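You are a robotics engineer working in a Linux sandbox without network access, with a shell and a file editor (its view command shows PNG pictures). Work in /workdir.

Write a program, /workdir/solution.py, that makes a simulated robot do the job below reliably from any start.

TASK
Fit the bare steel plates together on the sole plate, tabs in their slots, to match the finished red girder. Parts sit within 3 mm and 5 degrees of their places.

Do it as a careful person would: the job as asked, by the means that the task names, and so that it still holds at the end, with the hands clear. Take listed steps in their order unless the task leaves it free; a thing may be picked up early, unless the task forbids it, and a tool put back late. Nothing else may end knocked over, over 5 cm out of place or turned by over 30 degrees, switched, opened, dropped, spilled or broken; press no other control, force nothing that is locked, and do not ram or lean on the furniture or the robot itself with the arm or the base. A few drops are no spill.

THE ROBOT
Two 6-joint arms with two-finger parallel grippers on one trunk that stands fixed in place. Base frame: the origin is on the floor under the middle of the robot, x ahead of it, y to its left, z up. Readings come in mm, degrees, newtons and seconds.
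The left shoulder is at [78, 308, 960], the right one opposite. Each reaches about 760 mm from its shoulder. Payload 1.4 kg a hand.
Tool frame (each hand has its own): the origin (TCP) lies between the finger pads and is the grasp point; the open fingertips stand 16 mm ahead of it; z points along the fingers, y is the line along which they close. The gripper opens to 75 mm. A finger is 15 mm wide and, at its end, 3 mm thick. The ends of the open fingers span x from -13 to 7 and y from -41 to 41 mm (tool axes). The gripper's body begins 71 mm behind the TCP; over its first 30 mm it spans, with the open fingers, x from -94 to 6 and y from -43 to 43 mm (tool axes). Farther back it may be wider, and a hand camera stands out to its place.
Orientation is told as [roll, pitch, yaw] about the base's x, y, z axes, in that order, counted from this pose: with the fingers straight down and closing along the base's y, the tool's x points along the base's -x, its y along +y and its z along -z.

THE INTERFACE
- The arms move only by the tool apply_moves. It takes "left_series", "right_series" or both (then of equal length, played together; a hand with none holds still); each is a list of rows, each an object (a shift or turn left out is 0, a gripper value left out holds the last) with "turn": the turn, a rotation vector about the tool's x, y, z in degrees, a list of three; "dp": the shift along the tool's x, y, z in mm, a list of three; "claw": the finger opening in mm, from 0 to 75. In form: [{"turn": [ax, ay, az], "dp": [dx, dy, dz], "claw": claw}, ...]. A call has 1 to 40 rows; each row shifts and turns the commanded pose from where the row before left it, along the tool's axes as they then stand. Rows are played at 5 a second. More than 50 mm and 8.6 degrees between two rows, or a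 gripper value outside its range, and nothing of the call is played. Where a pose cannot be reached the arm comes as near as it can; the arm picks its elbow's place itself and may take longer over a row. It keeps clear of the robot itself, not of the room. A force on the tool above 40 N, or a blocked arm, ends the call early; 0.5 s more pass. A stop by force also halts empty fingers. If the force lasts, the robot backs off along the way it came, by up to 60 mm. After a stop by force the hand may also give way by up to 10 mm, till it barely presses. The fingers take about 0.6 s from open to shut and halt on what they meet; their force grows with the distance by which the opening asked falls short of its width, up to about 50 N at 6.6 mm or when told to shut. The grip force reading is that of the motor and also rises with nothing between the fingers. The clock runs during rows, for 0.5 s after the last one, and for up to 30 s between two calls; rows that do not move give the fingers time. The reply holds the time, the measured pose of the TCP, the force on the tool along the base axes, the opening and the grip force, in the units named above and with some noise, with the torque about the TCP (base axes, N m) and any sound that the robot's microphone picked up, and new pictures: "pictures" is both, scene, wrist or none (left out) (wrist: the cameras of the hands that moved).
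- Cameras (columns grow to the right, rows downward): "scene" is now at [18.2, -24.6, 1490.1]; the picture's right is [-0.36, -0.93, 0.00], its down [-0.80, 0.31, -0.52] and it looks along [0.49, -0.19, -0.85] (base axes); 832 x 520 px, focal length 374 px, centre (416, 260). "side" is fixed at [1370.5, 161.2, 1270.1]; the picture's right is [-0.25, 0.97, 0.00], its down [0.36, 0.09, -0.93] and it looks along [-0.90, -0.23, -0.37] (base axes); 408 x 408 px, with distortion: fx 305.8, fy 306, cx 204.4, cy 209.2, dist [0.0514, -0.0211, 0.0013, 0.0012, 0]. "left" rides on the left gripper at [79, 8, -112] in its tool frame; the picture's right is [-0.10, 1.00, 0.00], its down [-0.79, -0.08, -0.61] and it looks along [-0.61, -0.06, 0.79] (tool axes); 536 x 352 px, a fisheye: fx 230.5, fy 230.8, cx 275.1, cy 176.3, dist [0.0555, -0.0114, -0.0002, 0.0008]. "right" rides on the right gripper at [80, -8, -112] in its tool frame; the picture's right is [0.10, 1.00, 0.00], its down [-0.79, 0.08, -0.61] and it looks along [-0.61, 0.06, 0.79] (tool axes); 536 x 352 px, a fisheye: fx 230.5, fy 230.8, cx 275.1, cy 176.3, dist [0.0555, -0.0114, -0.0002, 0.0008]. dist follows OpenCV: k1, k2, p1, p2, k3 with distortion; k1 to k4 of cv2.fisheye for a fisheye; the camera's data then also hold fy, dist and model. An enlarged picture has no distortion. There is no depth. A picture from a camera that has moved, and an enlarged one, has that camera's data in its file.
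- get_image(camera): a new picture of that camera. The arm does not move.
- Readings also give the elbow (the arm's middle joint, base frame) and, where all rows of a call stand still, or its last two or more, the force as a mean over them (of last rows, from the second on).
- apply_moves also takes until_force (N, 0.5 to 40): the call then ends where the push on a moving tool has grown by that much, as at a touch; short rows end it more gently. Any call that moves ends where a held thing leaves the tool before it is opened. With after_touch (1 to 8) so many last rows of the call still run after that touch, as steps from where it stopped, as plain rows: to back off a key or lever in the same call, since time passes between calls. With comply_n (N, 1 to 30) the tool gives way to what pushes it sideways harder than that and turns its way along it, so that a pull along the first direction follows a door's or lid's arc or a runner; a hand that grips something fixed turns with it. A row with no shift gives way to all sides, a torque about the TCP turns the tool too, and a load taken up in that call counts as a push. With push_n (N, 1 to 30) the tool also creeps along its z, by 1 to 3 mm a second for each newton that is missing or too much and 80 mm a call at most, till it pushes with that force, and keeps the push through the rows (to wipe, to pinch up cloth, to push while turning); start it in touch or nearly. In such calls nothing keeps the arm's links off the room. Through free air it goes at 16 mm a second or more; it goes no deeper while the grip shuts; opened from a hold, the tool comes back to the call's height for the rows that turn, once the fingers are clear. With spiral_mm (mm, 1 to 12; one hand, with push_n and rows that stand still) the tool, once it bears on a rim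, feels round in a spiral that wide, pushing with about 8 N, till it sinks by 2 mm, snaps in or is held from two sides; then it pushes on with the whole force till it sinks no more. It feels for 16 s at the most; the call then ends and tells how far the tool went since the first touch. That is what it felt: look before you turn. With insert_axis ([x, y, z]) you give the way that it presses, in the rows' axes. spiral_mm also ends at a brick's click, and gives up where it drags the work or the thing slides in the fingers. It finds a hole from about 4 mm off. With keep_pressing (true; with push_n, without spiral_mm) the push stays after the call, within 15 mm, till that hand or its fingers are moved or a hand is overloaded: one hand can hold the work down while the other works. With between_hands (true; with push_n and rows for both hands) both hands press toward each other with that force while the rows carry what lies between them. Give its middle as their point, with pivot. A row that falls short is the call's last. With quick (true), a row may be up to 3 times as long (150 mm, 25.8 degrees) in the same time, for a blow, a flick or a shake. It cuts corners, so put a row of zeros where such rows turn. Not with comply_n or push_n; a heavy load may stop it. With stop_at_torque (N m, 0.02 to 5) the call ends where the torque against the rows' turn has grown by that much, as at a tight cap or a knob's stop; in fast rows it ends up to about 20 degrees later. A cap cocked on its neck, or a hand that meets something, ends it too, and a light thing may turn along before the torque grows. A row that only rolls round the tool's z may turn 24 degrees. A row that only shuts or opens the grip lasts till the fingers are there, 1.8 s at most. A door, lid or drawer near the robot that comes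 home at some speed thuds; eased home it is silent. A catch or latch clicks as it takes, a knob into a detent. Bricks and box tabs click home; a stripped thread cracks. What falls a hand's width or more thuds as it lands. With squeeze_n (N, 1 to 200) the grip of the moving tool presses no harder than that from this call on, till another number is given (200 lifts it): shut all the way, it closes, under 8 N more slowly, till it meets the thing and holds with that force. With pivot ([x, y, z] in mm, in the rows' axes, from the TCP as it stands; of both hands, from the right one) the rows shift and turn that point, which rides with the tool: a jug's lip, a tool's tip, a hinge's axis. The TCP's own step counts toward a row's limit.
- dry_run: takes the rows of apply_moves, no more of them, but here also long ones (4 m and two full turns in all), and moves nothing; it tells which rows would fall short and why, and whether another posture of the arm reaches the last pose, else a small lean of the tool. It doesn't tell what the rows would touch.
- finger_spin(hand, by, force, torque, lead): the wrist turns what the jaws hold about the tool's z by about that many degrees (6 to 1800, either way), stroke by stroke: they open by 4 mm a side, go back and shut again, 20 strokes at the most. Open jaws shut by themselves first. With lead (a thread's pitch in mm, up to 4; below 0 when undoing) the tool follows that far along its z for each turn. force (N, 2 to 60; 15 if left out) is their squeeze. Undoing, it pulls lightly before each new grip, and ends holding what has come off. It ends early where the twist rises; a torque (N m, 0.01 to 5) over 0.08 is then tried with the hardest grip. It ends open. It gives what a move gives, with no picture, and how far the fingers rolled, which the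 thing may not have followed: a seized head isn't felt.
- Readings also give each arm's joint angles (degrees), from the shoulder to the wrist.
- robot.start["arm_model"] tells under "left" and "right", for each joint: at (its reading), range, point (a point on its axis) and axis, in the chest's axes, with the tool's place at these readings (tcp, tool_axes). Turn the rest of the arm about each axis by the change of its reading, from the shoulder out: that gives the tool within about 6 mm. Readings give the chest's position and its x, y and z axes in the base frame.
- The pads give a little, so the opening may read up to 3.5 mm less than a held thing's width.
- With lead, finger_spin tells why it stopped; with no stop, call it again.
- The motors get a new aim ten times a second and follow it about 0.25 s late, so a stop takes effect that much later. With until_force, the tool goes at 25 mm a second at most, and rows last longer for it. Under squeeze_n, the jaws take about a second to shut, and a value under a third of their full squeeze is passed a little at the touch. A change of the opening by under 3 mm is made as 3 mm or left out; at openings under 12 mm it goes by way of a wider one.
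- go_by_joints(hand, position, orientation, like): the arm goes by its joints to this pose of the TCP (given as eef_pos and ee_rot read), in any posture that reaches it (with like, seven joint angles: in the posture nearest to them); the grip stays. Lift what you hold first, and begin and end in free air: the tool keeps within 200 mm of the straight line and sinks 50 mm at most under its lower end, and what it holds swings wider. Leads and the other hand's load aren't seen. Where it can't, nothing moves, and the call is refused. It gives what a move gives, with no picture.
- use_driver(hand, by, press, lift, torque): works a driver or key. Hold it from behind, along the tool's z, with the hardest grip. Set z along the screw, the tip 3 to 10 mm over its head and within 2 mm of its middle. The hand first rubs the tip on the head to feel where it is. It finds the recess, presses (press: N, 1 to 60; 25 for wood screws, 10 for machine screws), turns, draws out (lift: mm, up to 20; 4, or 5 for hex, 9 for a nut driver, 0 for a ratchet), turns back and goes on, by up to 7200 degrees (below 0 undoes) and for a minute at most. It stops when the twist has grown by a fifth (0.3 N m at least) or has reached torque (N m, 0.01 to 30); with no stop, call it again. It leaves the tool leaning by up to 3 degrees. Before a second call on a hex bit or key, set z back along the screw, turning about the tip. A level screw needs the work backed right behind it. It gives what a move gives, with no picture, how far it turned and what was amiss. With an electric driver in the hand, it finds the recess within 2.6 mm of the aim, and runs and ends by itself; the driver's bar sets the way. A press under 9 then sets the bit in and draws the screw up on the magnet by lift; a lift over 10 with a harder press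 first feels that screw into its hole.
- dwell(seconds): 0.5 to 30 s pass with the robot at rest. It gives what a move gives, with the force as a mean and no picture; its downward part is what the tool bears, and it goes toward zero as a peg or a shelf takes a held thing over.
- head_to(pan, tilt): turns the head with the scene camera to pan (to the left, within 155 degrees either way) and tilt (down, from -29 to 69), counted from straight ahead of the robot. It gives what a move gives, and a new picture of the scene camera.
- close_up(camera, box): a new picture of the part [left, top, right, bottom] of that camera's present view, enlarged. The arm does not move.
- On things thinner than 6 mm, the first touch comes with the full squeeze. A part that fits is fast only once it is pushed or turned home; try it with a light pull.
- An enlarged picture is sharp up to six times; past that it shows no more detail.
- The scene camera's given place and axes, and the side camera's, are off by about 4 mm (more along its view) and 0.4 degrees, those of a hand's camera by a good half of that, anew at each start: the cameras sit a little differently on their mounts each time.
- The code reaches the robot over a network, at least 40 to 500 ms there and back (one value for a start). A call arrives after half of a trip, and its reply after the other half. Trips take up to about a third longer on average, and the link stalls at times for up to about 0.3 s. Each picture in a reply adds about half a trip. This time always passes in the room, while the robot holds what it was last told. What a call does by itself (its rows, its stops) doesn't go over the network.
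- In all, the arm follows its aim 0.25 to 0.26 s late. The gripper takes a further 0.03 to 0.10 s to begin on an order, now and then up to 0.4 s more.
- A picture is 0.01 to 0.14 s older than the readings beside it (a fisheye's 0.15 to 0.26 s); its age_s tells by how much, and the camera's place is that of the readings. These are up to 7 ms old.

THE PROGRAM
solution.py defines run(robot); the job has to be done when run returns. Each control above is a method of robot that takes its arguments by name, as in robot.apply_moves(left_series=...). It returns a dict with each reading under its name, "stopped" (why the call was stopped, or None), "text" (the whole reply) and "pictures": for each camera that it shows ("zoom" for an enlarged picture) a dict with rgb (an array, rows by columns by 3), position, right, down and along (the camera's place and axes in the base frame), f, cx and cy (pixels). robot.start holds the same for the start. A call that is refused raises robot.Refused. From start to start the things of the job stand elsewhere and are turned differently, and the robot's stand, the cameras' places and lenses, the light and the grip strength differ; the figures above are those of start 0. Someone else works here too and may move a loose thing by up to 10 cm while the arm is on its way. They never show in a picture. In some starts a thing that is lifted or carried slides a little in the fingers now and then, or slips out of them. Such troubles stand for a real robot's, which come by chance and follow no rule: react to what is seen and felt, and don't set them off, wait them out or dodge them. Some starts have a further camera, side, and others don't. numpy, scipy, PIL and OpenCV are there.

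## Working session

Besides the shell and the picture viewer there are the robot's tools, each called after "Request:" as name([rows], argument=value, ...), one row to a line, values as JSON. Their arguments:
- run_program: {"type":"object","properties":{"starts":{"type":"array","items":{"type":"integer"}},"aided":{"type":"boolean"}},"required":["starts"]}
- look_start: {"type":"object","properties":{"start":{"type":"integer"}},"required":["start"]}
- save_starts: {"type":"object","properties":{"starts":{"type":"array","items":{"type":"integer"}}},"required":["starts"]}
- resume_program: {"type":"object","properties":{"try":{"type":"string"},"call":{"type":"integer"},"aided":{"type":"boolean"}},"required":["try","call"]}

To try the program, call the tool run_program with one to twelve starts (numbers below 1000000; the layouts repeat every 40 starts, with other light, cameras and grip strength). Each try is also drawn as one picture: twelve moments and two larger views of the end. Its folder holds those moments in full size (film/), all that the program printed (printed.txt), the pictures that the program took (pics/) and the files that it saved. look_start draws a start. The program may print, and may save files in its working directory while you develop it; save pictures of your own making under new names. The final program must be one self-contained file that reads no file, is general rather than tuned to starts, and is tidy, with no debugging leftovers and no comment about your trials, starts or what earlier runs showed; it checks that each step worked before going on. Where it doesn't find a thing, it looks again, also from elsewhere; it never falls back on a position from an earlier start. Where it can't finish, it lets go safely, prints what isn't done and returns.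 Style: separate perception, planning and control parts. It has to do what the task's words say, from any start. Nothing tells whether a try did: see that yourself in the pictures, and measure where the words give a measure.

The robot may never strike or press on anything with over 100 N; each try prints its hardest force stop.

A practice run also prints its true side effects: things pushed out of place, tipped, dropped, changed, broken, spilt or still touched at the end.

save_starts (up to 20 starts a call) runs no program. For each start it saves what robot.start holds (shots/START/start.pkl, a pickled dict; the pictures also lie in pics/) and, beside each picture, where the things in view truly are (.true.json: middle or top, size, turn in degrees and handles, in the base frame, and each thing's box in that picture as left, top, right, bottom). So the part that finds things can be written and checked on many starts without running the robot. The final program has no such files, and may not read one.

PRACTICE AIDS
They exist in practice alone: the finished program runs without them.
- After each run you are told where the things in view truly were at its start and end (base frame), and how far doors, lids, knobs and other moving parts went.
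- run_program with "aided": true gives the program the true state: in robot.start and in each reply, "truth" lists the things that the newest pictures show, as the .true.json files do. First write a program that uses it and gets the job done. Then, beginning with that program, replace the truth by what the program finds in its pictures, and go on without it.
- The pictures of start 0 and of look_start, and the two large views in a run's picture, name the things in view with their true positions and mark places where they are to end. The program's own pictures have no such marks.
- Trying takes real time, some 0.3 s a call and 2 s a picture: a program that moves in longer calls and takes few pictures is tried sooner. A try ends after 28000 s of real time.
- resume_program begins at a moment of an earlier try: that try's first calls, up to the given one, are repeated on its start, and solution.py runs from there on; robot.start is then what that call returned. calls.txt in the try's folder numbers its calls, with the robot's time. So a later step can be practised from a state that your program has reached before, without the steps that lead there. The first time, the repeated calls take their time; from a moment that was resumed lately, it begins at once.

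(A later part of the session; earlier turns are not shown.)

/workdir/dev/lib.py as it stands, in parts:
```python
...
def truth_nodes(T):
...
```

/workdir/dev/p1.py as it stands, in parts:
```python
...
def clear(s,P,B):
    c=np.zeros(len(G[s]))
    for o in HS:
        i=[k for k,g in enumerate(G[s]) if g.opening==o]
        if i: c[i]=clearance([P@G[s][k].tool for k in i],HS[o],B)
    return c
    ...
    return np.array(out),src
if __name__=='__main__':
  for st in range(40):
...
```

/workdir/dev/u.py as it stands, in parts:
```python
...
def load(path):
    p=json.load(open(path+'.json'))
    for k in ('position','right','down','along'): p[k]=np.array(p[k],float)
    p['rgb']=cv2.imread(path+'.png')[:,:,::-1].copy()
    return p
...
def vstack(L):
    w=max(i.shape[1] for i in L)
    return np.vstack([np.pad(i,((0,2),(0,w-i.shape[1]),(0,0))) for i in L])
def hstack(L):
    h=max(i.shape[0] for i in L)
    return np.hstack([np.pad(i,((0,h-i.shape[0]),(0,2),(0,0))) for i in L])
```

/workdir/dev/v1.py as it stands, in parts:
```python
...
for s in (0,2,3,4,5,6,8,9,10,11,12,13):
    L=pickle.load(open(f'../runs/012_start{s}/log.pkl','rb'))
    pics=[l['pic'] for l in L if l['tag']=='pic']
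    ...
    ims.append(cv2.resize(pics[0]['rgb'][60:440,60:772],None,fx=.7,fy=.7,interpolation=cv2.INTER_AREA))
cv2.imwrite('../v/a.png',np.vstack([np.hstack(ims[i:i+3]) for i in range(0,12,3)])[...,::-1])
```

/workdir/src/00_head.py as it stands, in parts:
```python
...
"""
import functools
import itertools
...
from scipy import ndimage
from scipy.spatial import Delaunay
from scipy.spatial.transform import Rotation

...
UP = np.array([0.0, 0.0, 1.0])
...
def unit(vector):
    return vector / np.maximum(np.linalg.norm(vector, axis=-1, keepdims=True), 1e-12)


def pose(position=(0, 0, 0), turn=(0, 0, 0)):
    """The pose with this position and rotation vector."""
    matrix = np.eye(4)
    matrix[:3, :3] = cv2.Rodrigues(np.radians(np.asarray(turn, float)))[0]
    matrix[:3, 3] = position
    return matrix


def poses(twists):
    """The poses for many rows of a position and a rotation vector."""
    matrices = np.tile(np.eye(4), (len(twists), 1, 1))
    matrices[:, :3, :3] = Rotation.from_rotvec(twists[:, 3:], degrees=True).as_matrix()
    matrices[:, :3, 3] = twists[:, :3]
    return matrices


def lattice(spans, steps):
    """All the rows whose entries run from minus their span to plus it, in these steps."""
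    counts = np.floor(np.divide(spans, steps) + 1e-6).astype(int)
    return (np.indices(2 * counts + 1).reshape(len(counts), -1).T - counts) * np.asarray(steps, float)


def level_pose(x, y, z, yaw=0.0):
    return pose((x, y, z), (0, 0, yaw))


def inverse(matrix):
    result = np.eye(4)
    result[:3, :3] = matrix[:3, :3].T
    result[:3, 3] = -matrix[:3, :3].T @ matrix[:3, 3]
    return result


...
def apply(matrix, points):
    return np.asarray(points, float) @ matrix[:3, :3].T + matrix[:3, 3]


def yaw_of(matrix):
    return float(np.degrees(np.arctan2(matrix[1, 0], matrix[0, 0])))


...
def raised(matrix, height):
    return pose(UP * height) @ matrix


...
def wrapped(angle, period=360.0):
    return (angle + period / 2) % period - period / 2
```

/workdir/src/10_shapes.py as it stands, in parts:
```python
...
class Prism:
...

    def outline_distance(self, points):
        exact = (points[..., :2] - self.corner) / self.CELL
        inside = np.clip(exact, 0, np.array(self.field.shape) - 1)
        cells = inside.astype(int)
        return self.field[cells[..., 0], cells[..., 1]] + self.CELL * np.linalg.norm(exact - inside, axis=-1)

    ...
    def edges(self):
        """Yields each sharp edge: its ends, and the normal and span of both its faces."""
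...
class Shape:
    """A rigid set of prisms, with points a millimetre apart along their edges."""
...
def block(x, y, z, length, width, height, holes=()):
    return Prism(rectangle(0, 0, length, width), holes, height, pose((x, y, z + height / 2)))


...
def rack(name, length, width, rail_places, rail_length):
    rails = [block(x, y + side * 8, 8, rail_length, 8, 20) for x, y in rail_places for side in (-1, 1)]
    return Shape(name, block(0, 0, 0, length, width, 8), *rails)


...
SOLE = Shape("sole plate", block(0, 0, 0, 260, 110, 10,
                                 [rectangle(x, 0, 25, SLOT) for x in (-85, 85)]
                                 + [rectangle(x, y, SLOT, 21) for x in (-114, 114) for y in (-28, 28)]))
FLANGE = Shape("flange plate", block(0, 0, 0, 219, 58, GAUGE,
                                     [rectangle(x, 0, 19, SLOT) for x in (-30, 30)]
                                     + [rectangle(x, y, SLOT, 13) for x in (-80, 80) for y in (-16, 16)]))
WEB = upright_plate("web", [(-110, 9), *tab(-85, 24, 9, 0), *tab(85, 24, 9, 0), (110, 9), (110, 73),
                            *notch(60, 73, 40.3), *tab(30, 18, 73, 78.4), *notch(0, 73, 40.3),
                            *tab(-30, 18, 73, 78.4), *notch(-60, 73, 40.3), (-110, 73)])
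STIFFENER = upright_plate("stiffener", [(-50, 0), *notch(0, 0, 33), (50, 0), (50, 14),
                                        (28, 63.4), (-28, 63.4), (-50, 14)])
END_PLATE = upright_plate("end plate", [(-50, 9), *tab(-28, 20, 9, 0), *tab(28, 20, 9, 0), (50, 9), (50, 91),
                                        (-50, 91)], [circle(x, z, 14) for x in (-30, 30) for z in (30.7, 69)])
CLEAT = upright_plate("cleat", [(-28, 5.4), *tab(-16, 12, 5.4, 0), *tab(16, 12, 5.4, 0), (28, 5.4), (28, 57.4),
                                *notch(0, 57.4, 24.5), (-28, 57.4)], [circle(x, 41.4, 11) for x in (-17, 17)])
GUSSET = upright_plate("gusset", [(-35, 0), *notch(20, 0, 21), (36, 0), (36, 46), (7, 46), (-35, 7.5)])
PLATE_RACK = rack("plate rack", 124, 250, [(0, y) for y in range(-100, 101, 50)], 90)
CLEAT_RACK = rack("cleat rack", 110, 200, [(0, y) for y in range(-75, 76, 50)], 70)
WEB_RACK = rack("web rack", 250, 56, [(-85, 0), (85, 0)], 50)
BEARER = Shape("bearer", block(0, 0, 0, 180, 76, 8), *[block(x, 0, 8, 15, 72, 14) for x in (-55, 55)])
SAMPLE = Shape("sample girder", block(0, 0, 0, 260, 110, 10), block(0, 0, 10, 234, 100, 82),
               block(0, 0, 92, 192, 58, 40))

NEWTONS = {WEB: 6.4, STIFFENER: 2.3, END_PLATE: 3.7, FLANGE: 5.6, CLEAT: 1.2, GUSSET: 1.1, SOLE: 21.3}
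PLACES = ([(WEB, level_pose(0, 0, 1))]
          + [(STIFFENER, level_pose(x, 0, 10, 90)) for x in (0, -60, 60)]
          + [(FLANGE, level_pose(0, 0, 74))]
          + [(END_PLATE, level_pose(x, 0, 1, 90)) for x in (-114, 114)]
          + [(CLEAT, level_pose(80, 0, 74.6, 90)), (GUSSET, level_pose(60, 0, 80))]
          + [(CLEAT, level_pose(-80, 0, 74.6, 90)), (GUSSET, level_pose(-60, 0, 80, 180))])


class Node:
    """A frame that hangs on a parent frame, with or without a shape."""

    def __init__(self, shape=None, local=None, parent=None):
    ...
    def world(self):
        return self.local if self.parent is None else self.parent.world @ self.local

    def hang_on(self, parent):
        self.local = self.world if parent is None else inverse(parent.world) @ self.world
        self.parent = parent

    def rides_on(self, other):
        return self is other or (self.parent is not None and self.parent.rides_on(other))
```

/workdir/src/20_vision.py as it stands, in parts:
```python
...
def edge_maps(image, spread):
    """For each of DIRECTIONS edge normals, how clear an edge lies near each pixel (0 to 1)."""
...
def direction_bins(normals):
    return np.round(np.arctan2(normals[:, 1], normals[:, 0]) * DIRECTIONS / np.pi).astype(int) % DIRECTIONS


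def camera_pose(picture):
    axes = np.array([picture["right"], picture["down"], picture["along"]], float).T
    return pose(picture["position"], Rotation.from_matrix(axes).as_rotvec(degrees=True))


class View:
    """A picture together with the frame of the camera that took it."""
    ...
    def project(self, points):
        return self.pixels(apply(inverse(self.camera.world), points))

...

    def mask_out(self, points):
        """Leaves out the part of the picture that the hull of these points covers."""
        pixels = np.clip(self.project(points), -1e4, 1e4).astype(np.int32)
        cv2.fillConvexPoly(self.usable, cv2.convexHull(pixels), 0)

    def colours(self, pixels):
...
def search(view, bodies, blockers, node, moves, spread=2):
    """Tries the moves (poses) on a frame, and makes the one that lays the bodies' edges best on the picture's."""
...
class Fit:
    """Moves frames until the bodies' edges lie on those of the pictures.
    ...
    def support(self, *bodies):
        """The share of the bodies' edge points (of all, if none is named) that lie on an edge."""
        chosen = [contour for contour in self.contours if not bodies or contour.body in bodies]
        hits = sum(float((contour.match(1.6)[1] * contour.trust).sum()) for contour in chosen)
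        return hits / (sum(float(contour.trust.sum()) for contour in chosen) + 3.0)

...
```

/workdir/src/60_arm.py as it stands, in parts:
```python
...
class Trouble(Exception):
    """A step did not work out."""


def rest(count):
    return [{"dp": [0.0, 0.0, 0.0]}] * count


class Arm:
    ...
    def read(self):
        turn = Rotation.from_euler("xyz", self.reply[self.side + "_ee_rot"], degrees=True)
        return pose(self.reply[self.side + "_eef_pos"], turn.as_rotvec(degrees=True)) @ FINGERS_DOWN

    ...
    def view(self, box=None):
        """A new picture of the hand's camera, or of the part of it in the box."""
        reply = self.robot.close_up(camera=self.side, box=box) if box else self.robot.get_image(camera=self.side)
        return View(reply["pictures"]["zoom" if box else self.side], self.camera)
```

View /workdir/v/a.png

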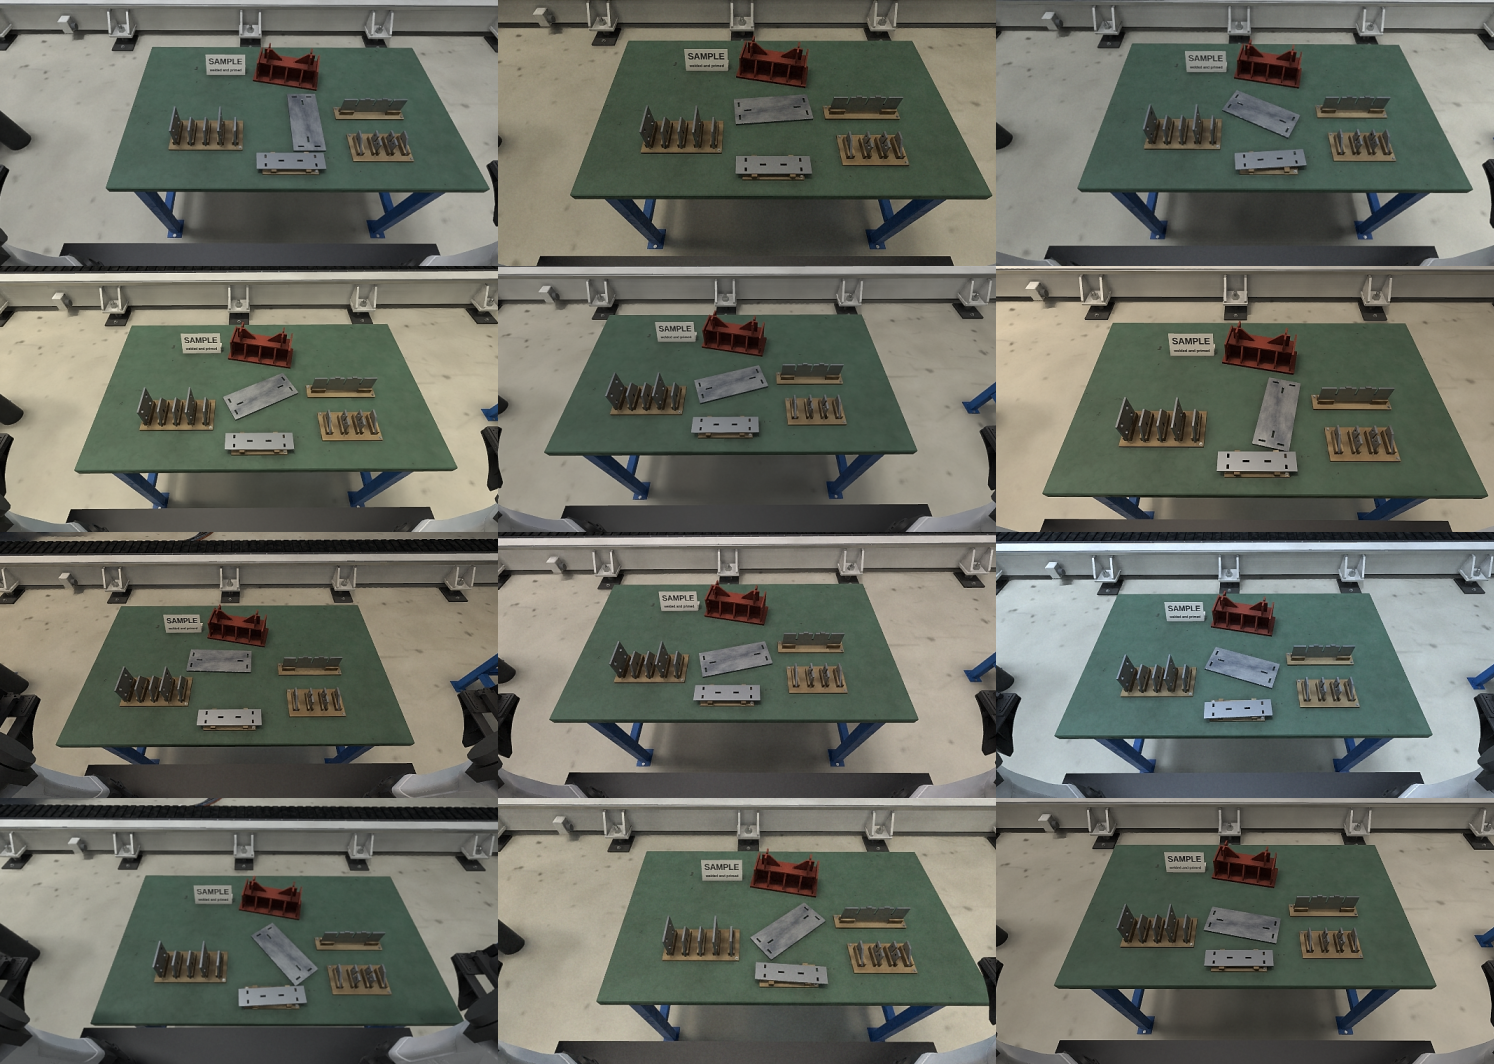

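```bash
cd /workdir/dev; cat > ../src/30_survey.py <<'EOF'
# ---------------------------------------------------------------------------
# Perception: the head camera's survey of the bench
# ---------------------------------------------------------------------------

USUAL_BENCH_HEIGHT = 740.0


class Overview:
    """A picture of the whole bench, with a mask of the things on it that are not yet accounted for."""

    def __init__(self, view, height):
        self.view, self.height = view, height
        greenness = cv2.GaussianBlur(np.log((view.image[..., 1] + 5) / (view.image[..., 0] + 5)), (0, 0), 0.7)
        green = np.percentile(greenness, 92)
        labels = ndimage.label(greenness > green - 0.15)[0]
        bench = labels == np.argmax(np.bincount(labels.ravel())[1:]) + 1
        hull = cv2.convexHull(np.argwhere(ndimage.binary_opening(bench, iterations=2))[:, ::-1].astype(np.int32))
        self.inside = cv2.erode(cv2.fillConvexPoly(np.zeros(bench.shape, np.uint8), hull, 1), np.ones((7, 7))) > 0
        self.things = ndimage.binary_fill_holes(self.inside & ~bench)
        self.red = self.things & (greenness < green - 0.95)
        self.bench = bench
        self.edges = edge_maps(view.image, 1)

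    def cells(self, points):
        cells = np.clip(np.round(self.view.project(points)), 0, self.view.size - 1).astype(int)
        return cells[..., 1], cells[..., 0]

    def spots(self, mask, step, height=0.0):
        """The points of a level grid that the mask covers in the picture."""
        grid = lattice((500, 900, 0), (step, step, 1)) + (650, 0, self.height + height)
        return grid[mask[self.cells(grid)]]

    def account_for(self, body):
        for prism in body.shape.prisms:
            corners = list(itertools.product(*zip(prism.low - 2, prism.high + 2)))
            hull = cv2.convexHull(np.round(self.view.project(apply(body.world @ prism.frame, corners))).astype(np.int32))
            self.things &= cv2.fillConvexPoly(np.zeros(self.things.shape, np.uint8), hull, 1) == 0

    def find(self, shape, rest, mask):
        """The likeliest pose, and its score, of a shape that stands like rest, anywhere in the mask."""
        upper = np.flatnonzero((shape.normals @ rest[2, :3] > 0.7).any(1))
        upper = upper[::len(upper) // 250 + 1]
        points, tangents = apply(rest, shape.points[upper]), shape.tangents[upper] @ rest[:3, :3].T
        corners = points[cv2.convexHull(points[:, :2].astype(np.float32), returnPoints=False)[:, 0]]
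        sides = np.roll(corners, -1, 0) - corners
        shares = [(i, share) for i, side in enumerate(sides) for share in np.linspace(0, 1, int(np.linalg.norm(side) / 18) + 2)[1:-1]]
        rim = np.array([corners[i] + share * sides[i] for i, share in shares])
        outward = unit(np.cross(sides, UP))[[i for i, _ in shares]]
        spots = self.spots(mask, 5, rim[:, 2].mean()) - UP * rim[:, 2].mean()
        best, best_score = None, -np.inf
        for yaw in range(0, 360, 3):
            turn = level_pose(0, 0, 0, yaw)
            inner = apply(turn, rim - 6 * outward)
            here = spots[mask[self.cells(spots[:, None] + inner[::len(inner) // 8 + 1])].mean(1) > 0.8, None]
            if len(here):
                edge = here + apply(turn, points)
                along = self.view.project(edge + apply(turn, tangents)) - self.view.project(edge)
                bins = direction_bins(along[..., ::-1] * (-1, 1))
                scores = (self.edges[(bins, *self.cells(edge))].mean(1) + mask[self.cells(here + inner)].mean(1)
                          + 0.5 * self.bench[self.cells(here + apply(turn, rim + 10 * outward))].mean(1)) - 1
                if scores.max() > best_score:
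                    best, best_score = pose(here[scores.argmax(), 0]) @ turn @ rest, scores.max()
        return best, best_score


EOF
sed -i 's/np.arctan2(normals\[:, 1\], normals\[:, 0\])/np.arctan2(normals[..., 1], normals[..., 0])/' ../src/20_vision.py
cat > v2.py <<'EOF'
from lib import *
ims=[]
for s in (0,2,3,4,5,6,8,9,10,11,12,13):
    L=pickle.load(open(f'../runs/012_start{s}/log.pkl','rb'))
    pics=[l['pic'] for l in L if l['tag']=='pic'];N=truth_nodes(L[0]['reply']['truth'])
    w=[n for n in N if n.shape is WEB][0].local;N.append(Node(SAMPLE,level_pose(w[0,3]+200,w[1,3]+290,740,-102)))
    t=time.time();o=Overview(View(pics[0],Node(local=camera_pose(pics[0]))),740);out=[]
    im=np.dstack([o.things,o.bench,o.red])*np.uint8(200)
    for sh,z in ((SOLE,0),(PLATE_RACK,0),(CLEAT_RACK,0),(FLANGE,22),(WEB_RACK,0)):
        p,sc=o.find(sh,pose((0,0,z)),o.things&~o.red)
        T=[n for n in N if n.shape is sh][0].local
        out.append('%.2f %3.0f %3.0f %3.0f'%(sc,*(p-T)[:2,3],wrapped(yaw_of(p)-yaw_of(T),180)));o.account_for(Node(sh,p))
    print(s,' | '.join(out),'%.1fs'%(time.time()-t))
    ims.append(cv2.resize(im[60:440,60:772],None,fx=.5,fy=.5,interpolation=cv2.INTER_AREA))
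cv2.imwrite('../v/a.png',np.vstack([np.hstack(ims[i:i+3]) for i in range(0,12,3)]))
EOF
python3 v2.py
```

```text
0 1.29   0  -4   0 | 1.04   5  -5   0 | 1.11   0   0  -3 | 1.09   0   0  -0 | 0.89   0   0   0 16.5s
2 1.23  -4   1   1 | 0.99  -5   0   0 | 1.13  -5   5   0 | 1.19  -5   5  -0 | 0.89 -10   5   0 16.2s
3 1.26   3   4   1 | 0.99   5   5   0 | 1.11   5   5   0 | 1.14   1   4  -1 | 0.89   5   5   0 14.6s
4 1.31  -8  -3   0 | 0.97 -10  -5   3 | 1.20  -5   0   0 | 1.17  -5   0  -0 | 0.87  -5   0   0 7.3s
5 1.38   6   2   1 | 0.89   5   0   0 | 1.17   5   0   0 | 1.20   5   0   0 | 0.90  10   0   0 12.5s
6 1.33  -2  -4  -1 | 0.96  -5  -5   0 | 1.18  -5  -5   0 | 1.12  -5  -5  -0 | 0.89  -5  -5   0 4.5s
8 1.31  -9  -3  -1 | 0.90 -10 -10   0 | 1.19   0   0   0 | 1.21  -5  -5  -0 | 0.91 -10   0   0 4.7s
9 1.31  -3  -3  -1 | 0.89  -5 -10   0 | 1.19  -5  -5   0 | 1.19  -5  -5  -0 | 0.91  -5  -5  -0 16.1s
10 1.33 -13   6   1 | 0.90 -15   0   0 | 1.19 -10  10   0 | 1.11  -5   8   0 | 0.87 -10  10   0 8.1s
11 1.31   3   4  -0 | 0.96  10   5   0 | 1.13   5  10   0 | 1.17   7   6   0 | 0.88   5  10   0 3.4s
12 1.36   1   3   1 | 1.04   5   0   0 | 1.13   0   5   0 | 1.14   1   1   1 | 0.93   0   5   0 4.7s
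13 1.38   7   1   0 | 0.94   0  -5   0 | 1.19   5   0   0 | 1.22   5   0  -0 | 0.90   5   0   0 16.5s
```

View /workdir/v/a.png

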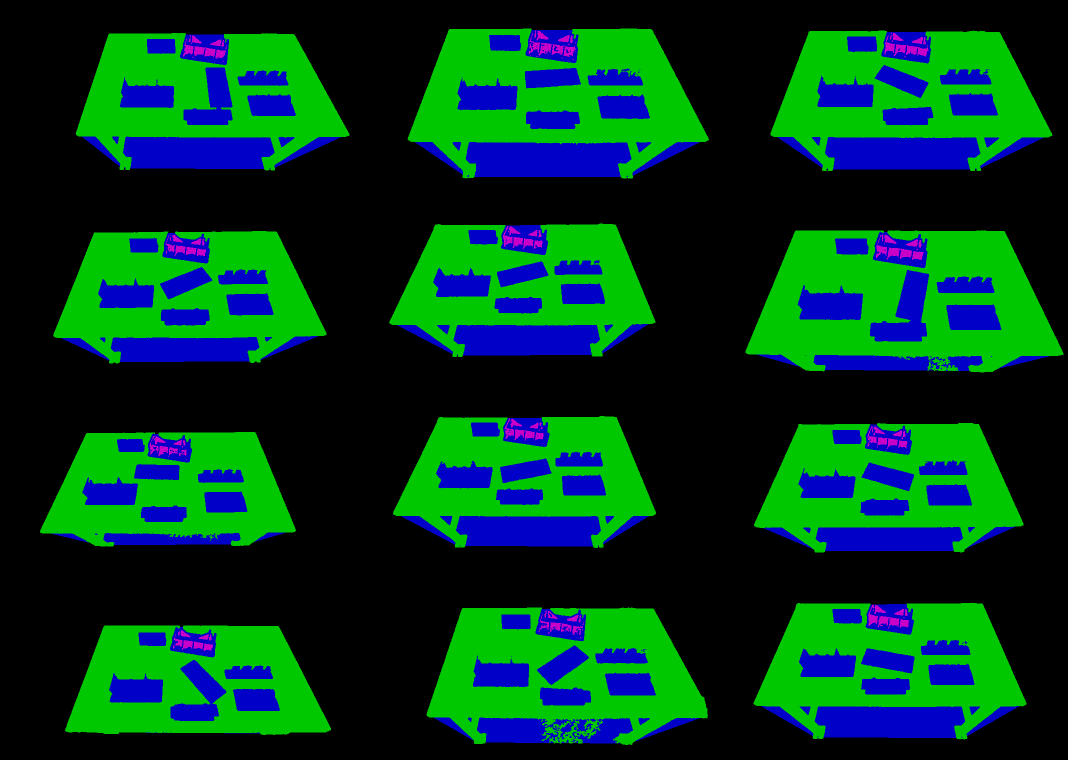

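```bash
cd /workdir/dev; python3 - <<'EOF'
import re
p='../src/10_shapes.py';s=open(p).read()
s=s.replace('''SAMPLE = Shape("sample girder", block(0, 0, 0, 260, 110, 10), block(0, 0, 10, 234, 100, 82),
               block(0, 0, 92, 192, 58, 40))
''','')
s=s.replace('''          + [(CLEAT, level_pose(-80, 0, 74.6, 90)), (GUSSET, level_pose(-60, 0, 80, 180))])
''','''          + [(CLEAT, level_pose(-80, 0, 74.6, 90)), (GUSSET, level_pose(-60, 0, 80, 180))])
SAMPLE = Shape("sample girder", *SOLE.prisms, *[shape.prisms[0].moved(place) for shape, place in PLACES])
STOCK = {PLATE_RACK: ([level_pose(0, y, 8) for y in range(-100, 101, 50)], [STIFFENER] * 3 + [END_PLATE] * 2),
         CLEAT_RACK: ([level_pose(0, y, 8) for y in range(-75, 76, 50)], [CLEAT, GUSSET] * 2),
         WEB_RACK: ([level_pose(0, 0, 8)], [WEB])}
''')
s=s.replace('''    def outline_distance(self, points):''','''    def moved(self, place):
        twin = copy.copy(self)
        twin.frame = place @ self.frame
        return twin

    def outline_distance(self, points):''')
open(p,'w').write(s)
p='../src/00_head.py';s=open(p).read();s=s.replace('import functools','import copy\nimport functools').replace('from scipy.spatial import Delaunay\n','from scipy.optimize import linear_sum_assignment\n');open(p,'w').write(s)
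EOF
cat > ../src/25_scene.py <<'EOF'
class Scene:
    """What is known of the bench: its outline, the sole plate, the fixtures and the loose plates."""

    def __init__(self, outline, sole, fixtures, plates):
        self.outline, self.sole, self.fixtures, self.plates = outline, sole, fixtures, plates
        self.bench_height = sole.local[2, 3]

    def bodies(self, *left_out):
        return [body for body in (self.sole, *self.fixtures, *self.plates) if body not in left_out]

    def landmarks(self, support=None):
        """A support with all that stands on it, or else all that is on the bench."""
        supports = [support] if support else [self.sole, *self.fixtures]
        return [body for body in self.bodies() if any(body.rides_on(support) for support in supports)]

    def margin(self, points):
        """How far inside the bench's outline the points are."""
        inward = unit(np.cross(UP, np.roll(self.outline, -1, 0) - self.outline))
        return (points @ inward.T - (self.outline * inward).sum(1)).min(-1)


EOF
cat > ../src/30_survey.py <<'EOF'
# ---------------------------------------------------------------------------
# Perception: the head camera's survey of the bench
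# ---------------------------------------------------------------------------

USUAL_BENCH_HEIGHT = 740.0
HEAD_POSES = [(0, 56), (-18, 52), (18, 52), (0, 66), (0, 44)]
SLIDING = (10, 10, 0.001, 0.001, 0.001, 3)
GOOD_SUPPORT = 0.38


class Trouble(Exception):
    """A step did not work out."""


class Overview:
    """A picture of the whole bench, with a mask of the things on it that are not yet accounted for."""

    def __init__(self, view, height):
        self.view, self.height = view, height
        red, green, blue = np.log(cv2.GaussianBlur(view.image, (0, 0), 0.7) + 5).transpose(2, 0, 1)
        tint = green - red - np.percentile((green - red) * (green > blue), 92)
        labels = ndimage.label(ndimage.binary_opening((tint > -0.15) & (green > blue - 0.05), iterations=2))[0]
        top = np.argwhere(labels == np.argmax(np.bincount(labels.ravel(), minlength=2)[1:]) + 1)
        self.inside = cv2.erode(view.hull_mask(top[:, ::-1]), np.ones((7, 7))) > 0
        self.bench = self.inside & (tint > -0.15)
        self.red = tint < -0.9
        self.things = ndimage.binary_fill_holes(self.inside & ~self.bench)
        self.edges = edge_maps(view.image, 1)

    def cells(self, points):
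        cells = np.clip(np.round(self.view.project(points)), 0, self.view.size - 1).astype(int)
        return cells[..., 1], cells[..., 0]

    def spots(self, mask, height=0.0):
        """The points of a grid on the bench over which, at this height, the picture shows the mask."""
        grid = lattice((550, 900, 0), 5) + (650, 0, self.height)
        return grid[mask[self.cells(grid + UP * height)]]

    def outline(self):
        return level_hull(self.spots(self.inside))

    def account_for(self, body):
        for prism in body.shape.prisms:
            corners = list(itertools.product(*zip(prism.low - 2, prism.high + 2)))
            self.things &= self.view.hull_mask(self.view.project(apply(body.world @ prism.frame, corners))) == 0

    def find(self, shape, rest, mask, turn_range=180):
        """The likeliest pose, and its score, of a shape that stands on the bench like rest, anywhere in the mask."""
        upper = np.flatnonzero((shape.normals @ rest[2, :3] > 0.7).any(1))
        corners = level_hull(apply(rest, shape.points[upper]))
        upper = upper[::len(upper) // 250 + 1]
        points, tangents = apply(rest, shape.points[upper]), shape.tangents[upper] @ rest[:3, :3].T
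        rim = evenly_along(np.vstack([corners, corners[:1]]), 41)
        rim, outward = (rim[1:] + rim[:-1]) / 2, unit(np.cross(np.diff(rim, axis=0), UP))
        spots = self.spots(mask, rim[:, 2].mean())
        best, best_score = None, 0.0
        for yaw in range(0, turn_range, 3):
            turn = level_pose(0, 0, 0, yaw)
            inner = apply(turn, rim - 6 * outward)
            here = spots[mask[self.cells(spots[:, None] + inner[::5])].mean(1) > 0.8, None]
            if len(here):
                edge = here + apply(turn, points)
                along = self.view.project(edge + apply(turn, tangents)) - self.view.project(edge)
                scores = (self.edges[(direction_bins(along[..., ::-1] * (-1, 1)), *self.cells(edge))].mean(1)
                          + 0.5 * self.bench[self.cells(here + apply(turn, rim + 10 * outward))].mean(1)
                          - (~mask[self.cells(here + inner)]).mean(1) - 0.5 * (~mask[self.cells(edge)]).mean(1))
                if scores.max() > best_score:
                    best, best_score = pose(here[scores.argmax(), 0]) @ turn @ rest, scores.max()
        return best, best_score


class Surveyor:
    """Finds the things on the bench with the head camera."""

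    def __init__(self, robot):
        self.robot = robot
        self.camera = Node(parent=Node())

    def overview(self, head_pose, height):
        picture = self.robot.head_to(pan=head_pose[0], tilt=head_pose[1])["pictures"]["scene"]
        self.camera.parent.local = camera_pose(picture)
        return Overview(View(picture, self.camera), height)

    def close_view(self, overview, body, height):
        """An enlarged picture of the body and of the room over it."""
        corners = itertools.product(*zip(body.shape.low - 25, body.shape.high + (25, 25, height)))
        pixels = np.clip(overview.view.project(apply(body.world, list(corners))), 0, overview.view.size)
        box = np.r_[pixels.min(0), pixels.max(0)].astype(int).tolist()
        return View(self.robot.close_up(camera="scene", box=box)["pictures"]["zoom"], self.camera)

    def survey(self):
        """Finds everything, looking again from other head poses if need be."""
        for head_pose in HEAD_POSES:
            try:
                return self.scene_in(self.overview(head_pose, USUAL_BENCH_HEIGHT))
            except Trouble as trouble:
                print(f"Looking again: {trouble}.")
        raise Trouble("the things for the job were not all found")

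    def scene_in(self, overview):
        bench = Node(local=pose(UP * overview.height))
        found, views = {}, {}
        for shape in (SAMPLE, SOLE, PLATE_RACK, CLEAT_RACK, FLANGE, WEB_RACK):
            rest = pose(UP * (BEARER.high[2] if shape is FLANGE else 0))
            place, score = overview.find(shape, rest, overview.red if shape is SAMPLE else overview.things)
            DBG('%.2f'%score)
            if place is None:
                raise Trouble(f"the {shape.name} is not in sight")
            found[shape] = body = Node(shape, inverse(bench.local) @ place, bench)
            overview.account_for(body)
            views[shape] = view = self.close_view(overview, body, 70)
            search(view, [body], [body], body, poses(lattice((8, 8, 0, 0, 0, 4), 1)))
            Fit([view], [body], [body], {body: SLIDING}, (5, 3, 2))
        bodies = list(found.values())
        doubts = {body: SLIDING for body in bodies}
        doubts |= {bench: (1e-3, 1e-3, 10, 1e-4, 1e-4, 1e-4), self.camera: (4, 4, 6, 0.4, 0.4, 0.4)}
        Fit(views.values(), bodies, bodies, doubts, (4, 3, 2))

        flange = found[FLANGE]
        bearer = Node(BEARER, raised(flange.local, -BEARER.high[2]), bench)
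        views[FLANGE].mask_out(apply(flange.world, FLANGE.outline * 1.04))
        for _ in range(2):
            search(views[FLANGE], [bearer], [bearer], bearer, poses(lattice((24, 24, 0, 0, 0, 10), 1)))
        fit = Fit([views[FLANGE]], [bearer], [bearer, *bodies], {bearer: SLIDING}, (4, 3, 2))
        DBG('bearer %.2f'%fit.support())
        plates = [plate for shape in STOCK for plate in self.stock_of(found[shape], views[shape])]
        fit = Fit(views.values(), bodies + plates, bodies + plates, {}, (2,))
        DBG(*['%.2f'%fit.support(b) for b in bodies+plates])
        for body in (*bodies, bearer):
            body.hang_on(None)
        flange.hang_on(bearer)
        overview.height = bench.local[2, 3]
        fixtures = [found[shape] for shape in (*STOCK, SAMPLE)] + [bearer]
        return Scene(overview.outline(), found[SOLE], fixtures, plates + [flange])

    @staticmethod
    def stock_of(rack, view):
        """Tells which plate stands in each of the rack's slots, and which way round."""
        def trial(shape, place):
            plate = Node(shape, place, rack)
            search(view, [plate], [rack, plate], plate, poses(lattice((10, 1, 0, 0, 0, 0), 1)))
            fit = Fit([view], [plate], [rack, plate], {plate: (3, 1, 0.01, 2, 0.01, 1)}, (3, 2))
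            return fit.support(), plate

        slots, shapes = STOCK[rack.shape]
        trials = [{shape: max((trial(shape, slot @ level_pose(0, 0, 0, yaw)) for yaw in (0, 180)[:1 + (shape is GUSSET)]),
                              key=lambda result: result[0]) for shape in set(shapes)} for slot in slots]
        DBG(*['/'.join('%.2f'%t[s][0] for s in sorted(t,key=lambda s:s.name)) for t in trials])
        rows, columns = linear_sum_assignment([[-results[shape][0] for shape in shapes] for results in trials])
        return [trials[row][shapes[column]][1] for row, column in zip(rows, columns)]


EOF
python3 - <<'EOF'
p='../src/20_vision.py';s=open(p).read()
s=s.replace('''    def mask_out(self, points):
        """Leaves out the part of the picture that the hull of these points covers."""
        pixels = np.clip(self.project(points), -1e4, 1e4).astype(np.int32)
        cv2.fillConvexPoly(self.usable, cv2.convexHull(pixels), 0)
''','''    def hull_mask(self, pixels):
        hull = cv2.convexHull(np.clip(np.round(pixels), -1e4, 1e4).astype(np.int32))
        return cv2.fillConvexPoly(np.zeros_like(self.usable), hull, 1)

    def mask_out(self, points):
        """Leaves out the part of the picture that the hull of these points covers."""
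        self.usable[self.hull_mask(self.project(points)) > 0] = 0
''')
open(p,'w').write(s)
p='../src/00_head.py';s=open(p).read()
s=s.rstrip('\n')+'''


def level_hull(points):
    """The points that span the hull of them all as seen from above, counter-clockwise."""
    return points[cv2.convexHull(points[:, :2].astype(np.float32), returnPoints=False)[:, 0]]


def evenly_along(line, count):
    lengths = np.r_[0, np.cumsum(np.linalg.norm(np.diff(line, axis=0), axis=1))]
    return np.array([np.interp(np.linspace(0, lengths[-1], count), lengths, column) for column in line.T]).T


'''
open(p,'w').write(s)
EOF
cat > v3.py <<'EOF'
import lib
from lib import *
D=[];lib.DBG=lambda *a:D.append(' '.join(a))
class Fake:
    def __init__(s,pics): s.pics=pics
    def head_to(s,pan,tilt): return {'pictures':{'scene':s.pics[0]}}
    def close_up(s,camera,box):
        p=s.pics[0];c=(np.reshape(box,(2,2)).mean(0)-(p['cx'],p['cy']))/p['f']
        return {'pictures':{'zoom':min(s.pics[4:],key=lambda z:np.linalg.norm(c-(np.array((416,260))-(z['cx'],z['cy']))/z['f']))}}
if __name__=='__main__':
  for s in map(int,sys.argv[1:]) if sys.argv[1:] else (0,2,3,4,5,6,8,9,10,11,12,13):
    L=pickle.load(open(f'../runs/012_start{s}/log.pkl','rb'))
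    pics=[l['pic'] for l in L if l['tag']=='pic'];N=truth_nodes(L[0]['reply']['truth'])
    w=[n for n in N if n.shape is WEB][0].local;N.append(Node(SAMPLE,level_pose(w[0,3]+200,w[1,3]+290,740,-102)))
    t=time.time();D.clear();S=Surveyor(Fake(pics));sc=S.survey()
    print(s,'%.1fs'%(time.time()-t),'h %.1f'%sc.bench_height,' | '.join(D))
    B=sc.bodies();M=[min([n for n in N if n.shape is b.shape],key=lambda n:np.linalg.norm((n.local-b.world)[:3,3])) for b in B]
    A=np.array([b.world[:2,3] for b in B[1:4]]);T=np.array([m.local[:2,3] for m in M[1:4]]);a=(A-A.mean(0))@(1,1j);b=(T-T.mean(0))@(1,1j);r=np.angle((b*a.conj()).sum(),deg=True)
    G=level_pose(*T.mean(0),0,r)@level_pose(*-A.mean(0),0)
    print('    ',' '.join('%s(%.0f,%.0f,%.0f)'%(b.shape.name[:2],*(G@b.world-m.local)[:2,3],wrapped(yaw_of(G@b.world)-yaw_of(m.local),360 if b.shape is GUSSET else 180)) for b,m in zip(B,M)).replace('-0','0'))
EOF
python3 v3.py
```

```text
Looking again: the sample girder is not in sight.
Looking again: the sample girder is not in sight.
Looking again: the sample girder is not in sight.
Looking again: the sample girder is not in sight.
Looking again: the sample girder is not in sight.Traceback (most recent call last):
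  File "/workdir/dev/v3.py", line 15, in <module>
    t=time.time();D.clear();S=Surveyor(Fake(pics));sc=S.survey()
                                                      ~~~~~~~~^^
  File "/workdir/src/30_survey.py", line 98, in survey
    raise Trouble("the things for the job were not all found")
lib.Trouble: the things for the job were not all found
```

```bash
cd /workdir/dev; cat > v4.py <<'EOF'
from lib import *
for s in (0,2,5,6,8,10,11):
    L=pickle.load(open(f'../runs/012_start{s}/log.pkl','rb'))
    pics=[l['pic'] for l in L if l['tag']=='pic'];N=truth_nodes(L[0]['reply']['truth'])
    w=[n for n in N if n.shape is WEB][0].local;N.append(Node(SAMPLE,level_pose(w[0,3]+200,w[1,3]+290,740,-102)))
    v=View(pics[0],Node(local=camera_pose(pics[0])))
    red, green, blue = np.log(cv2.GaussianBlur(v.image, (0, 0), 0.7) + 5).transpose(2, 0, 1)
    g=np.percentile((green - red) * (green > blue), 92);print(s,round(g,2),end=' ')
    for sh in (SAMPLE,SOLE,CLEAT_RACK):
        n=[n for n in N if n.shape is sh][0];m=v.hull_mask(v.project(apply(n.local,sh.points*(.7,.6,.7))))>0
        print(sh.name[:4],np.percentile((green-red)[m],[5,50,95]),end=' ')
    print()
EOF
python3 v4.py
```

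```text
0 0.23 samp [-0.98 -0.7  -0.58] sole [0.04 0.05 0.06] clea [-0.17 -0.11 -0.  ] 
2 0.18 samp [-0.96 -0.74 -0.44] sole [-0.02 -0.    0.01] clea [-0.22 -0.16 -0.04] 
5 0.2 samp [-0.93 -0.7  -0.59] sole [0.01 0.02 0.04] clea [-0.18 -0.14 -0.05] 
6 0.16 samp [-0.96 -0.75 -0.62] sole [-0.04 -0.03 -0.01] clea [-0.24 -0.18 -0.06] 
8 0.15 samp [-0.96 -0.73 -0.25] sole [-0.04 -0.02 -0.01] clea [-0.23 -0.18 -0.09] 
10 0.29 samp [-0.85 -0.61  0.27] sole [0.1  0.12 0.13] clea [-0.08 -0.04  0.06] 
11 0.22 samp [-0.95 -0.68 -0.57] sole [0.04 0.04 0.06] clea [-0.16 -0.12 -0.01] 
```

```bash
cd /workdir/dev; sed -i 's/tint > -0.15/tint > -0.09/g; s/tint < -0.9$/tint < -0.6/' ../src/30_survey.py; python3 v3.py
```

```text
0 8.8s h 737.4 0.68 | 1.17 | 1.02 | 1.07 | 0.97 | 0.87 | bearer 0.67 | 0.22/0.82 0.72/0.42 0.17/0.76 0.12/0.77 0.74/0.08 | 0.14/0.78 0.73/0.38 0.74/0.43 0.19/0.82 | 0.77 | 0.66 0.76 0.56 0.57 0.87 0.64 0.82 0.72 0.76 0.77 0.74 0.81 0.75 0.76 0.84 0.79
     so(-1,0,0) pl(0,1,0) cl(0,-1,0) we(0,0,0) sa(0,0,0) be(0,0,0) st(0,0,0) en(0,0,0) st(0,0,0) st(0,0,0) en(0,1,0) gu(0,-1,0) cl(0,0,0) cl(0,0,0) gu(0,0,0) we(0,0,0) fl(0,0,0)
2 9.6s h 742.2 0.72 | 1.18 | 0.93 | 1.09 | 1.16 | 0.86 | bearer 0.76 | 0.17/0.73 0.71/0.34 0.14/0.77 0.17/0.77 0.73/0.14 | 0.19/0.78 0.74/0.38 0.76/0.40 0.20/0.79 | 0.78 | 0.65 0.84 0.59 0.55 0.00 0.62 0.73 0.71 0.77 0.77 0.73 0.79 0.74 0.76 0.78 0.78
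     so(0,1,0) pl(0,1,0) cl(0,-1,0) we(0,0,0) sa(1,0,0) be(0,0,0) st(0,0,0) en(0,0,0) st(0,0,0) st(0,0,0) en(0,1,0) gu(0,0,0) cl(0,0,0) cl(0,0,0) gu(0,0,0) we(0,0,0) fl(0,0,0)
3 9.5s h 745.6 0.68 | 1.19 | 0.94 | 1.08 | 1.15 | 0.85 | bearer 0.65 | 0.17/0.70 0.71/0.33 0.14/0.76 0.16/0.77 0.72/0.12 | 0.16/0.78 0.68/0.37 0.74/0.37 0.20/0.81 | 0.73 | 0.66 0.82 0.59 0.54 0.00 0.62 0.72 0.72 0.76 0.77 0.72 0.80 0.70 0.76 0.81 0.69
     so(0,1,0) pl(0,1,0) cl(0,-1,0) we(0,0,0) sa(1,0,0) be(0,0,0) st(0,0,0) en(0,0,0) st(0,0,0) st(0,0,0) en(0,0,0) gu(0,0,-1) cl(0,0,-1) cl(0,0,-1) gu(0,0,0) we(-2,0,0) fl(0,0,0)
4 11.4s h 739.1 0.74 | 1.22 | 0.92 | 1.17 | 1.15 | 0.88 | bearer 0.71 | 0.21/0.79 0.75/0.29 0.15/0.81 0.14/0.81 0.78/0.14 | 0.17/0.80 0.72/0.36 0.78/0.38 0.20/0.81 | 0.80 | 0.67 0.84 0.60 0.57 0.00 0.65 0.81 0.75 0.81 0.81 0.78 0.80 0.73 0.77 0.80 0.82
     so(0,0,0) pl(0,1,0) cl(0,-1,0) we(0,0,0) sa(0,0,0) be(0,0,0) st(0,0,0) en(0,1,0) st(0,1,0) st(0,0,0) en(0,1,0) gu(0,0,0) cl(0,0,-1) cl(0,0,0) gu(0,0,0) we(0,0,0) fl(0,0,0)
5 8.9s h 742.5 0.68 | 1.36 | 0.86 | 1.14 | 1.19 | 0.85 | bearer 0.71 | 0.15/0.79 0.74/0.13 0.17/0.83 0.16/0.81 0.73/0.16 | 0.21/0.77 0.70/0.28 0.71/0.29 0.20/0.74 | 0.76 | 0.65 0.81 0.52 0.54 0.66 0.64 0.81 0.74 0.83 0.81 0.73 0.77 0.71 0.72 0.70 0.77
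     so(0,0,0) pl(0,1,0) cl(0,-1,0) we(0,0,0) sa(1,0,0) be(0,0,0) st(0,0,0) en(0,1,0) st(0,0,0) st(0,0,0) en(0,0,0) gu(0,0,0) cl(0,0,0) cl(0,0,0) gu(0,0,0) we(1,0,0) fl(0,0,0)
6 9.0s h 742.4 0.70 | 1.26 | 0.93 | 1.18 | 1.09 | 0.90 | bearer 0.73 | 0.18/0.77 0.75/0.32 0.17/0.80 0.15/0.80 0.78/0.12 | 0.18/0.79 0.72/0.33 0.77/0.37 0.22/0.80 | 0.77 | 0.67 0.89 0.60 0.59 0.86 0.69 0.81 0.75 0.80 0.80 0.78 0.79 0.72 0.78 0.82 0.77
     so(0,0,0) pl(0,2,0) cl(0,-1,0) we(0,0,0) sa(1,0,0) be(0,0,0) st(0,1,0) en(0,1,0) st(0,1,0) st(0,1,0) en(0,1,0) gu(0,-1,0) cl(0,0,0) cl(0,-1,0) gu(0,0,0) we(0,0,0) fl(0,0,0)
8 9.3s h 737.0 0.62 | 1.21 | 0.86 | 1.18 | 1.18 | 0.84 | bearer 0.68 | 0.17/0.79 0.75/0.12 0.17/0.81 0.18/0.81 0.77/0.12 | 0.22/0.73 0.67/0.21 0.68/0.34 0.22/0.72 | 0.72 | 0.61 0.84 0.56 0.54 0.00 0.60 0.80 0.75 0.81 0.81 0.77 0.73 0.66 0.68 0.71 0.71
     so(0,0,0) pl(0,1,0) cl(0,-1,0) we(0,0,0) sa(1,0,0) be(0,0,0) st(0,1,0) en(0,1,0) st(0,0,0) st(0,1,0) en(0,1,0) gu(0,0,0) cl(0,0,0) cl(0,0,0) gu(0,0,0) we(0,0,0) fl(0,0,0)
9 11.0s h 744.4 0.69 | 1.25 | 0.85 | 1.14 | 1.15 | 0.89 | bearer 0.66 | 0.16/0.81 0.76/0.13 0.18/0.84 0.19/0.82 0.78/0.18 | 0.24/0.78 0.72/0.30 0.74/0.32 0.22/0.71 | 0.77 | 0.68 0.79 0.54 0.56 0.66 0.63 0.82 0.76 0.84 0.82 0.78 0.79 0.73 0.74 0.70 0.77
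     so(0,1,0) pl(0,1,0) cl(0,-1,0) we(0,0,0) sa(0,0,0) be(0,0,0) st(0,0,0) en(0,1,0) st(0,0,0) st(0,0,0) en(0,1,0) gu(0,0,0) cl(0,0,0) cl(0,0,0) gu(0,0,0) we(1,0,0) fl(0,0,0)
10 14.3s h 741.2 0.58 | 1.17 | 0.86 | 1.17 | 1.04 | 0.84 | bearer 0.70 | 0.25/0.79 0.76/0.17 0.17/0.80 0.17/0.81 0.78/0.16 | 0.20/0.80 0.73/0.35 0.72/0.34 0.26/0.75 | 0.79 | 0.69 0.84 0.56 0.55 0.00 0.67 0.80 0.76 0.80 0.81 0.78 0.79 0.73 0.72 0.75 0.78
     so(0,1,0) pl(0,-1,0) cl(0,0,0) we(0,1,0) sa(1,1,0) be(0,1,0) st(0,1,0) en(0,1,0) st(0,1,0) st(0,1,0) en(0,1,0) gu(0,1,0) cl(0,1,0) cl(0,1,0) gu(0,1,0) we(-2,1,0) fl(0,2,0)
11 9.6s h 738.4 0.60 | 1.23 | 0.93 | 1.10 | 1.15 | 0.85 | bearer 0.70 | 0.19/0.74 0.71/0.30 0.11/0.76 0.15/0.77 0.73/0.11 | 0.18/0.78 0.70/0.32 0.72/0.34 0.16/0.77 | 0.76 | 0.63 0.77 0.57 0.59 0.85 0.60 0.75 0.71 0.77 0.77 0.73 0.81 0.71 0.75 0.80 0.78
     so(0,0,0) pl(0,1,0) cl(0,-1,0) we(0,0,0) sa(1,0,0) be(0,0,0) st(0,0,0) en(0,1,0) st(0,1,0) st(0,1,0) en(0,1,0) gu(0,-1,0) cl(0,0,0) cl(0,0,0) gu(0,0,0) we(0,0,0) fl(0,0,0)
12 8.9s h 738.6 0.74 | 1.28 | 1.01 | 1.09 | 1.13 | 0.91 | bearer 0.67 | 0.20/0.82 0.73/0.39 0.20/0.76 0.12/0.78 0.73/0.13 | 0.20/0.81 0.73/0.43 0.73/0.37 0.14/0.79 | 0.77 | 0.70 0.78 0.60 0.58 0.82 0.65 0.82 0.73 0.76 0.78 0.73 0.83 0.74 0.74 0.81 0.78
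     so(0,1,0) pl(0,1,0) cl(0,-1,0) we(0,0,0) sa(1,0,0) be(0,0,0) st(0,0,0) en(0,0,0) st(0,0,0) st(0,0,0) en(0,1,0) gu(0,0,0) cl(0,0,0) cl(0,0,0) gu(0,0,0) we(0,0,0) fl(0,0,0)
13 10.9s h 738.7 0.70 | 1.30 | 0.88 | 1.16 | 1.22 | 0.86 | bearer 0.80 | 0.09/0.75 0.74/0.12 0.15/0.81 0.16/0.81 0.75/0.15 | 0.18/0.81 0.72/0.32 0.76/0.35 0.24/0.77 | 0.76 | 0.65 0.88 0.56 0.48 0.79 0.62 0.76 0.74 0.81 0.81 0.75 0.81 0.73 0.77 0.76 0.77
     so(0,0,0) pl(0,1,0) cl(0,0,0) we(0,-1,0) sa(1,0,0) be(0,0,0) st(0,0,0) en(0,0,0) st(0,0,0) st(0,0,0) en(0,0,0) gu(0,-1,0) cl(0,-1,0) cl(0,-1,0) gu(0,-1,0) we(1,-1,0) fl(0,0,0)
```

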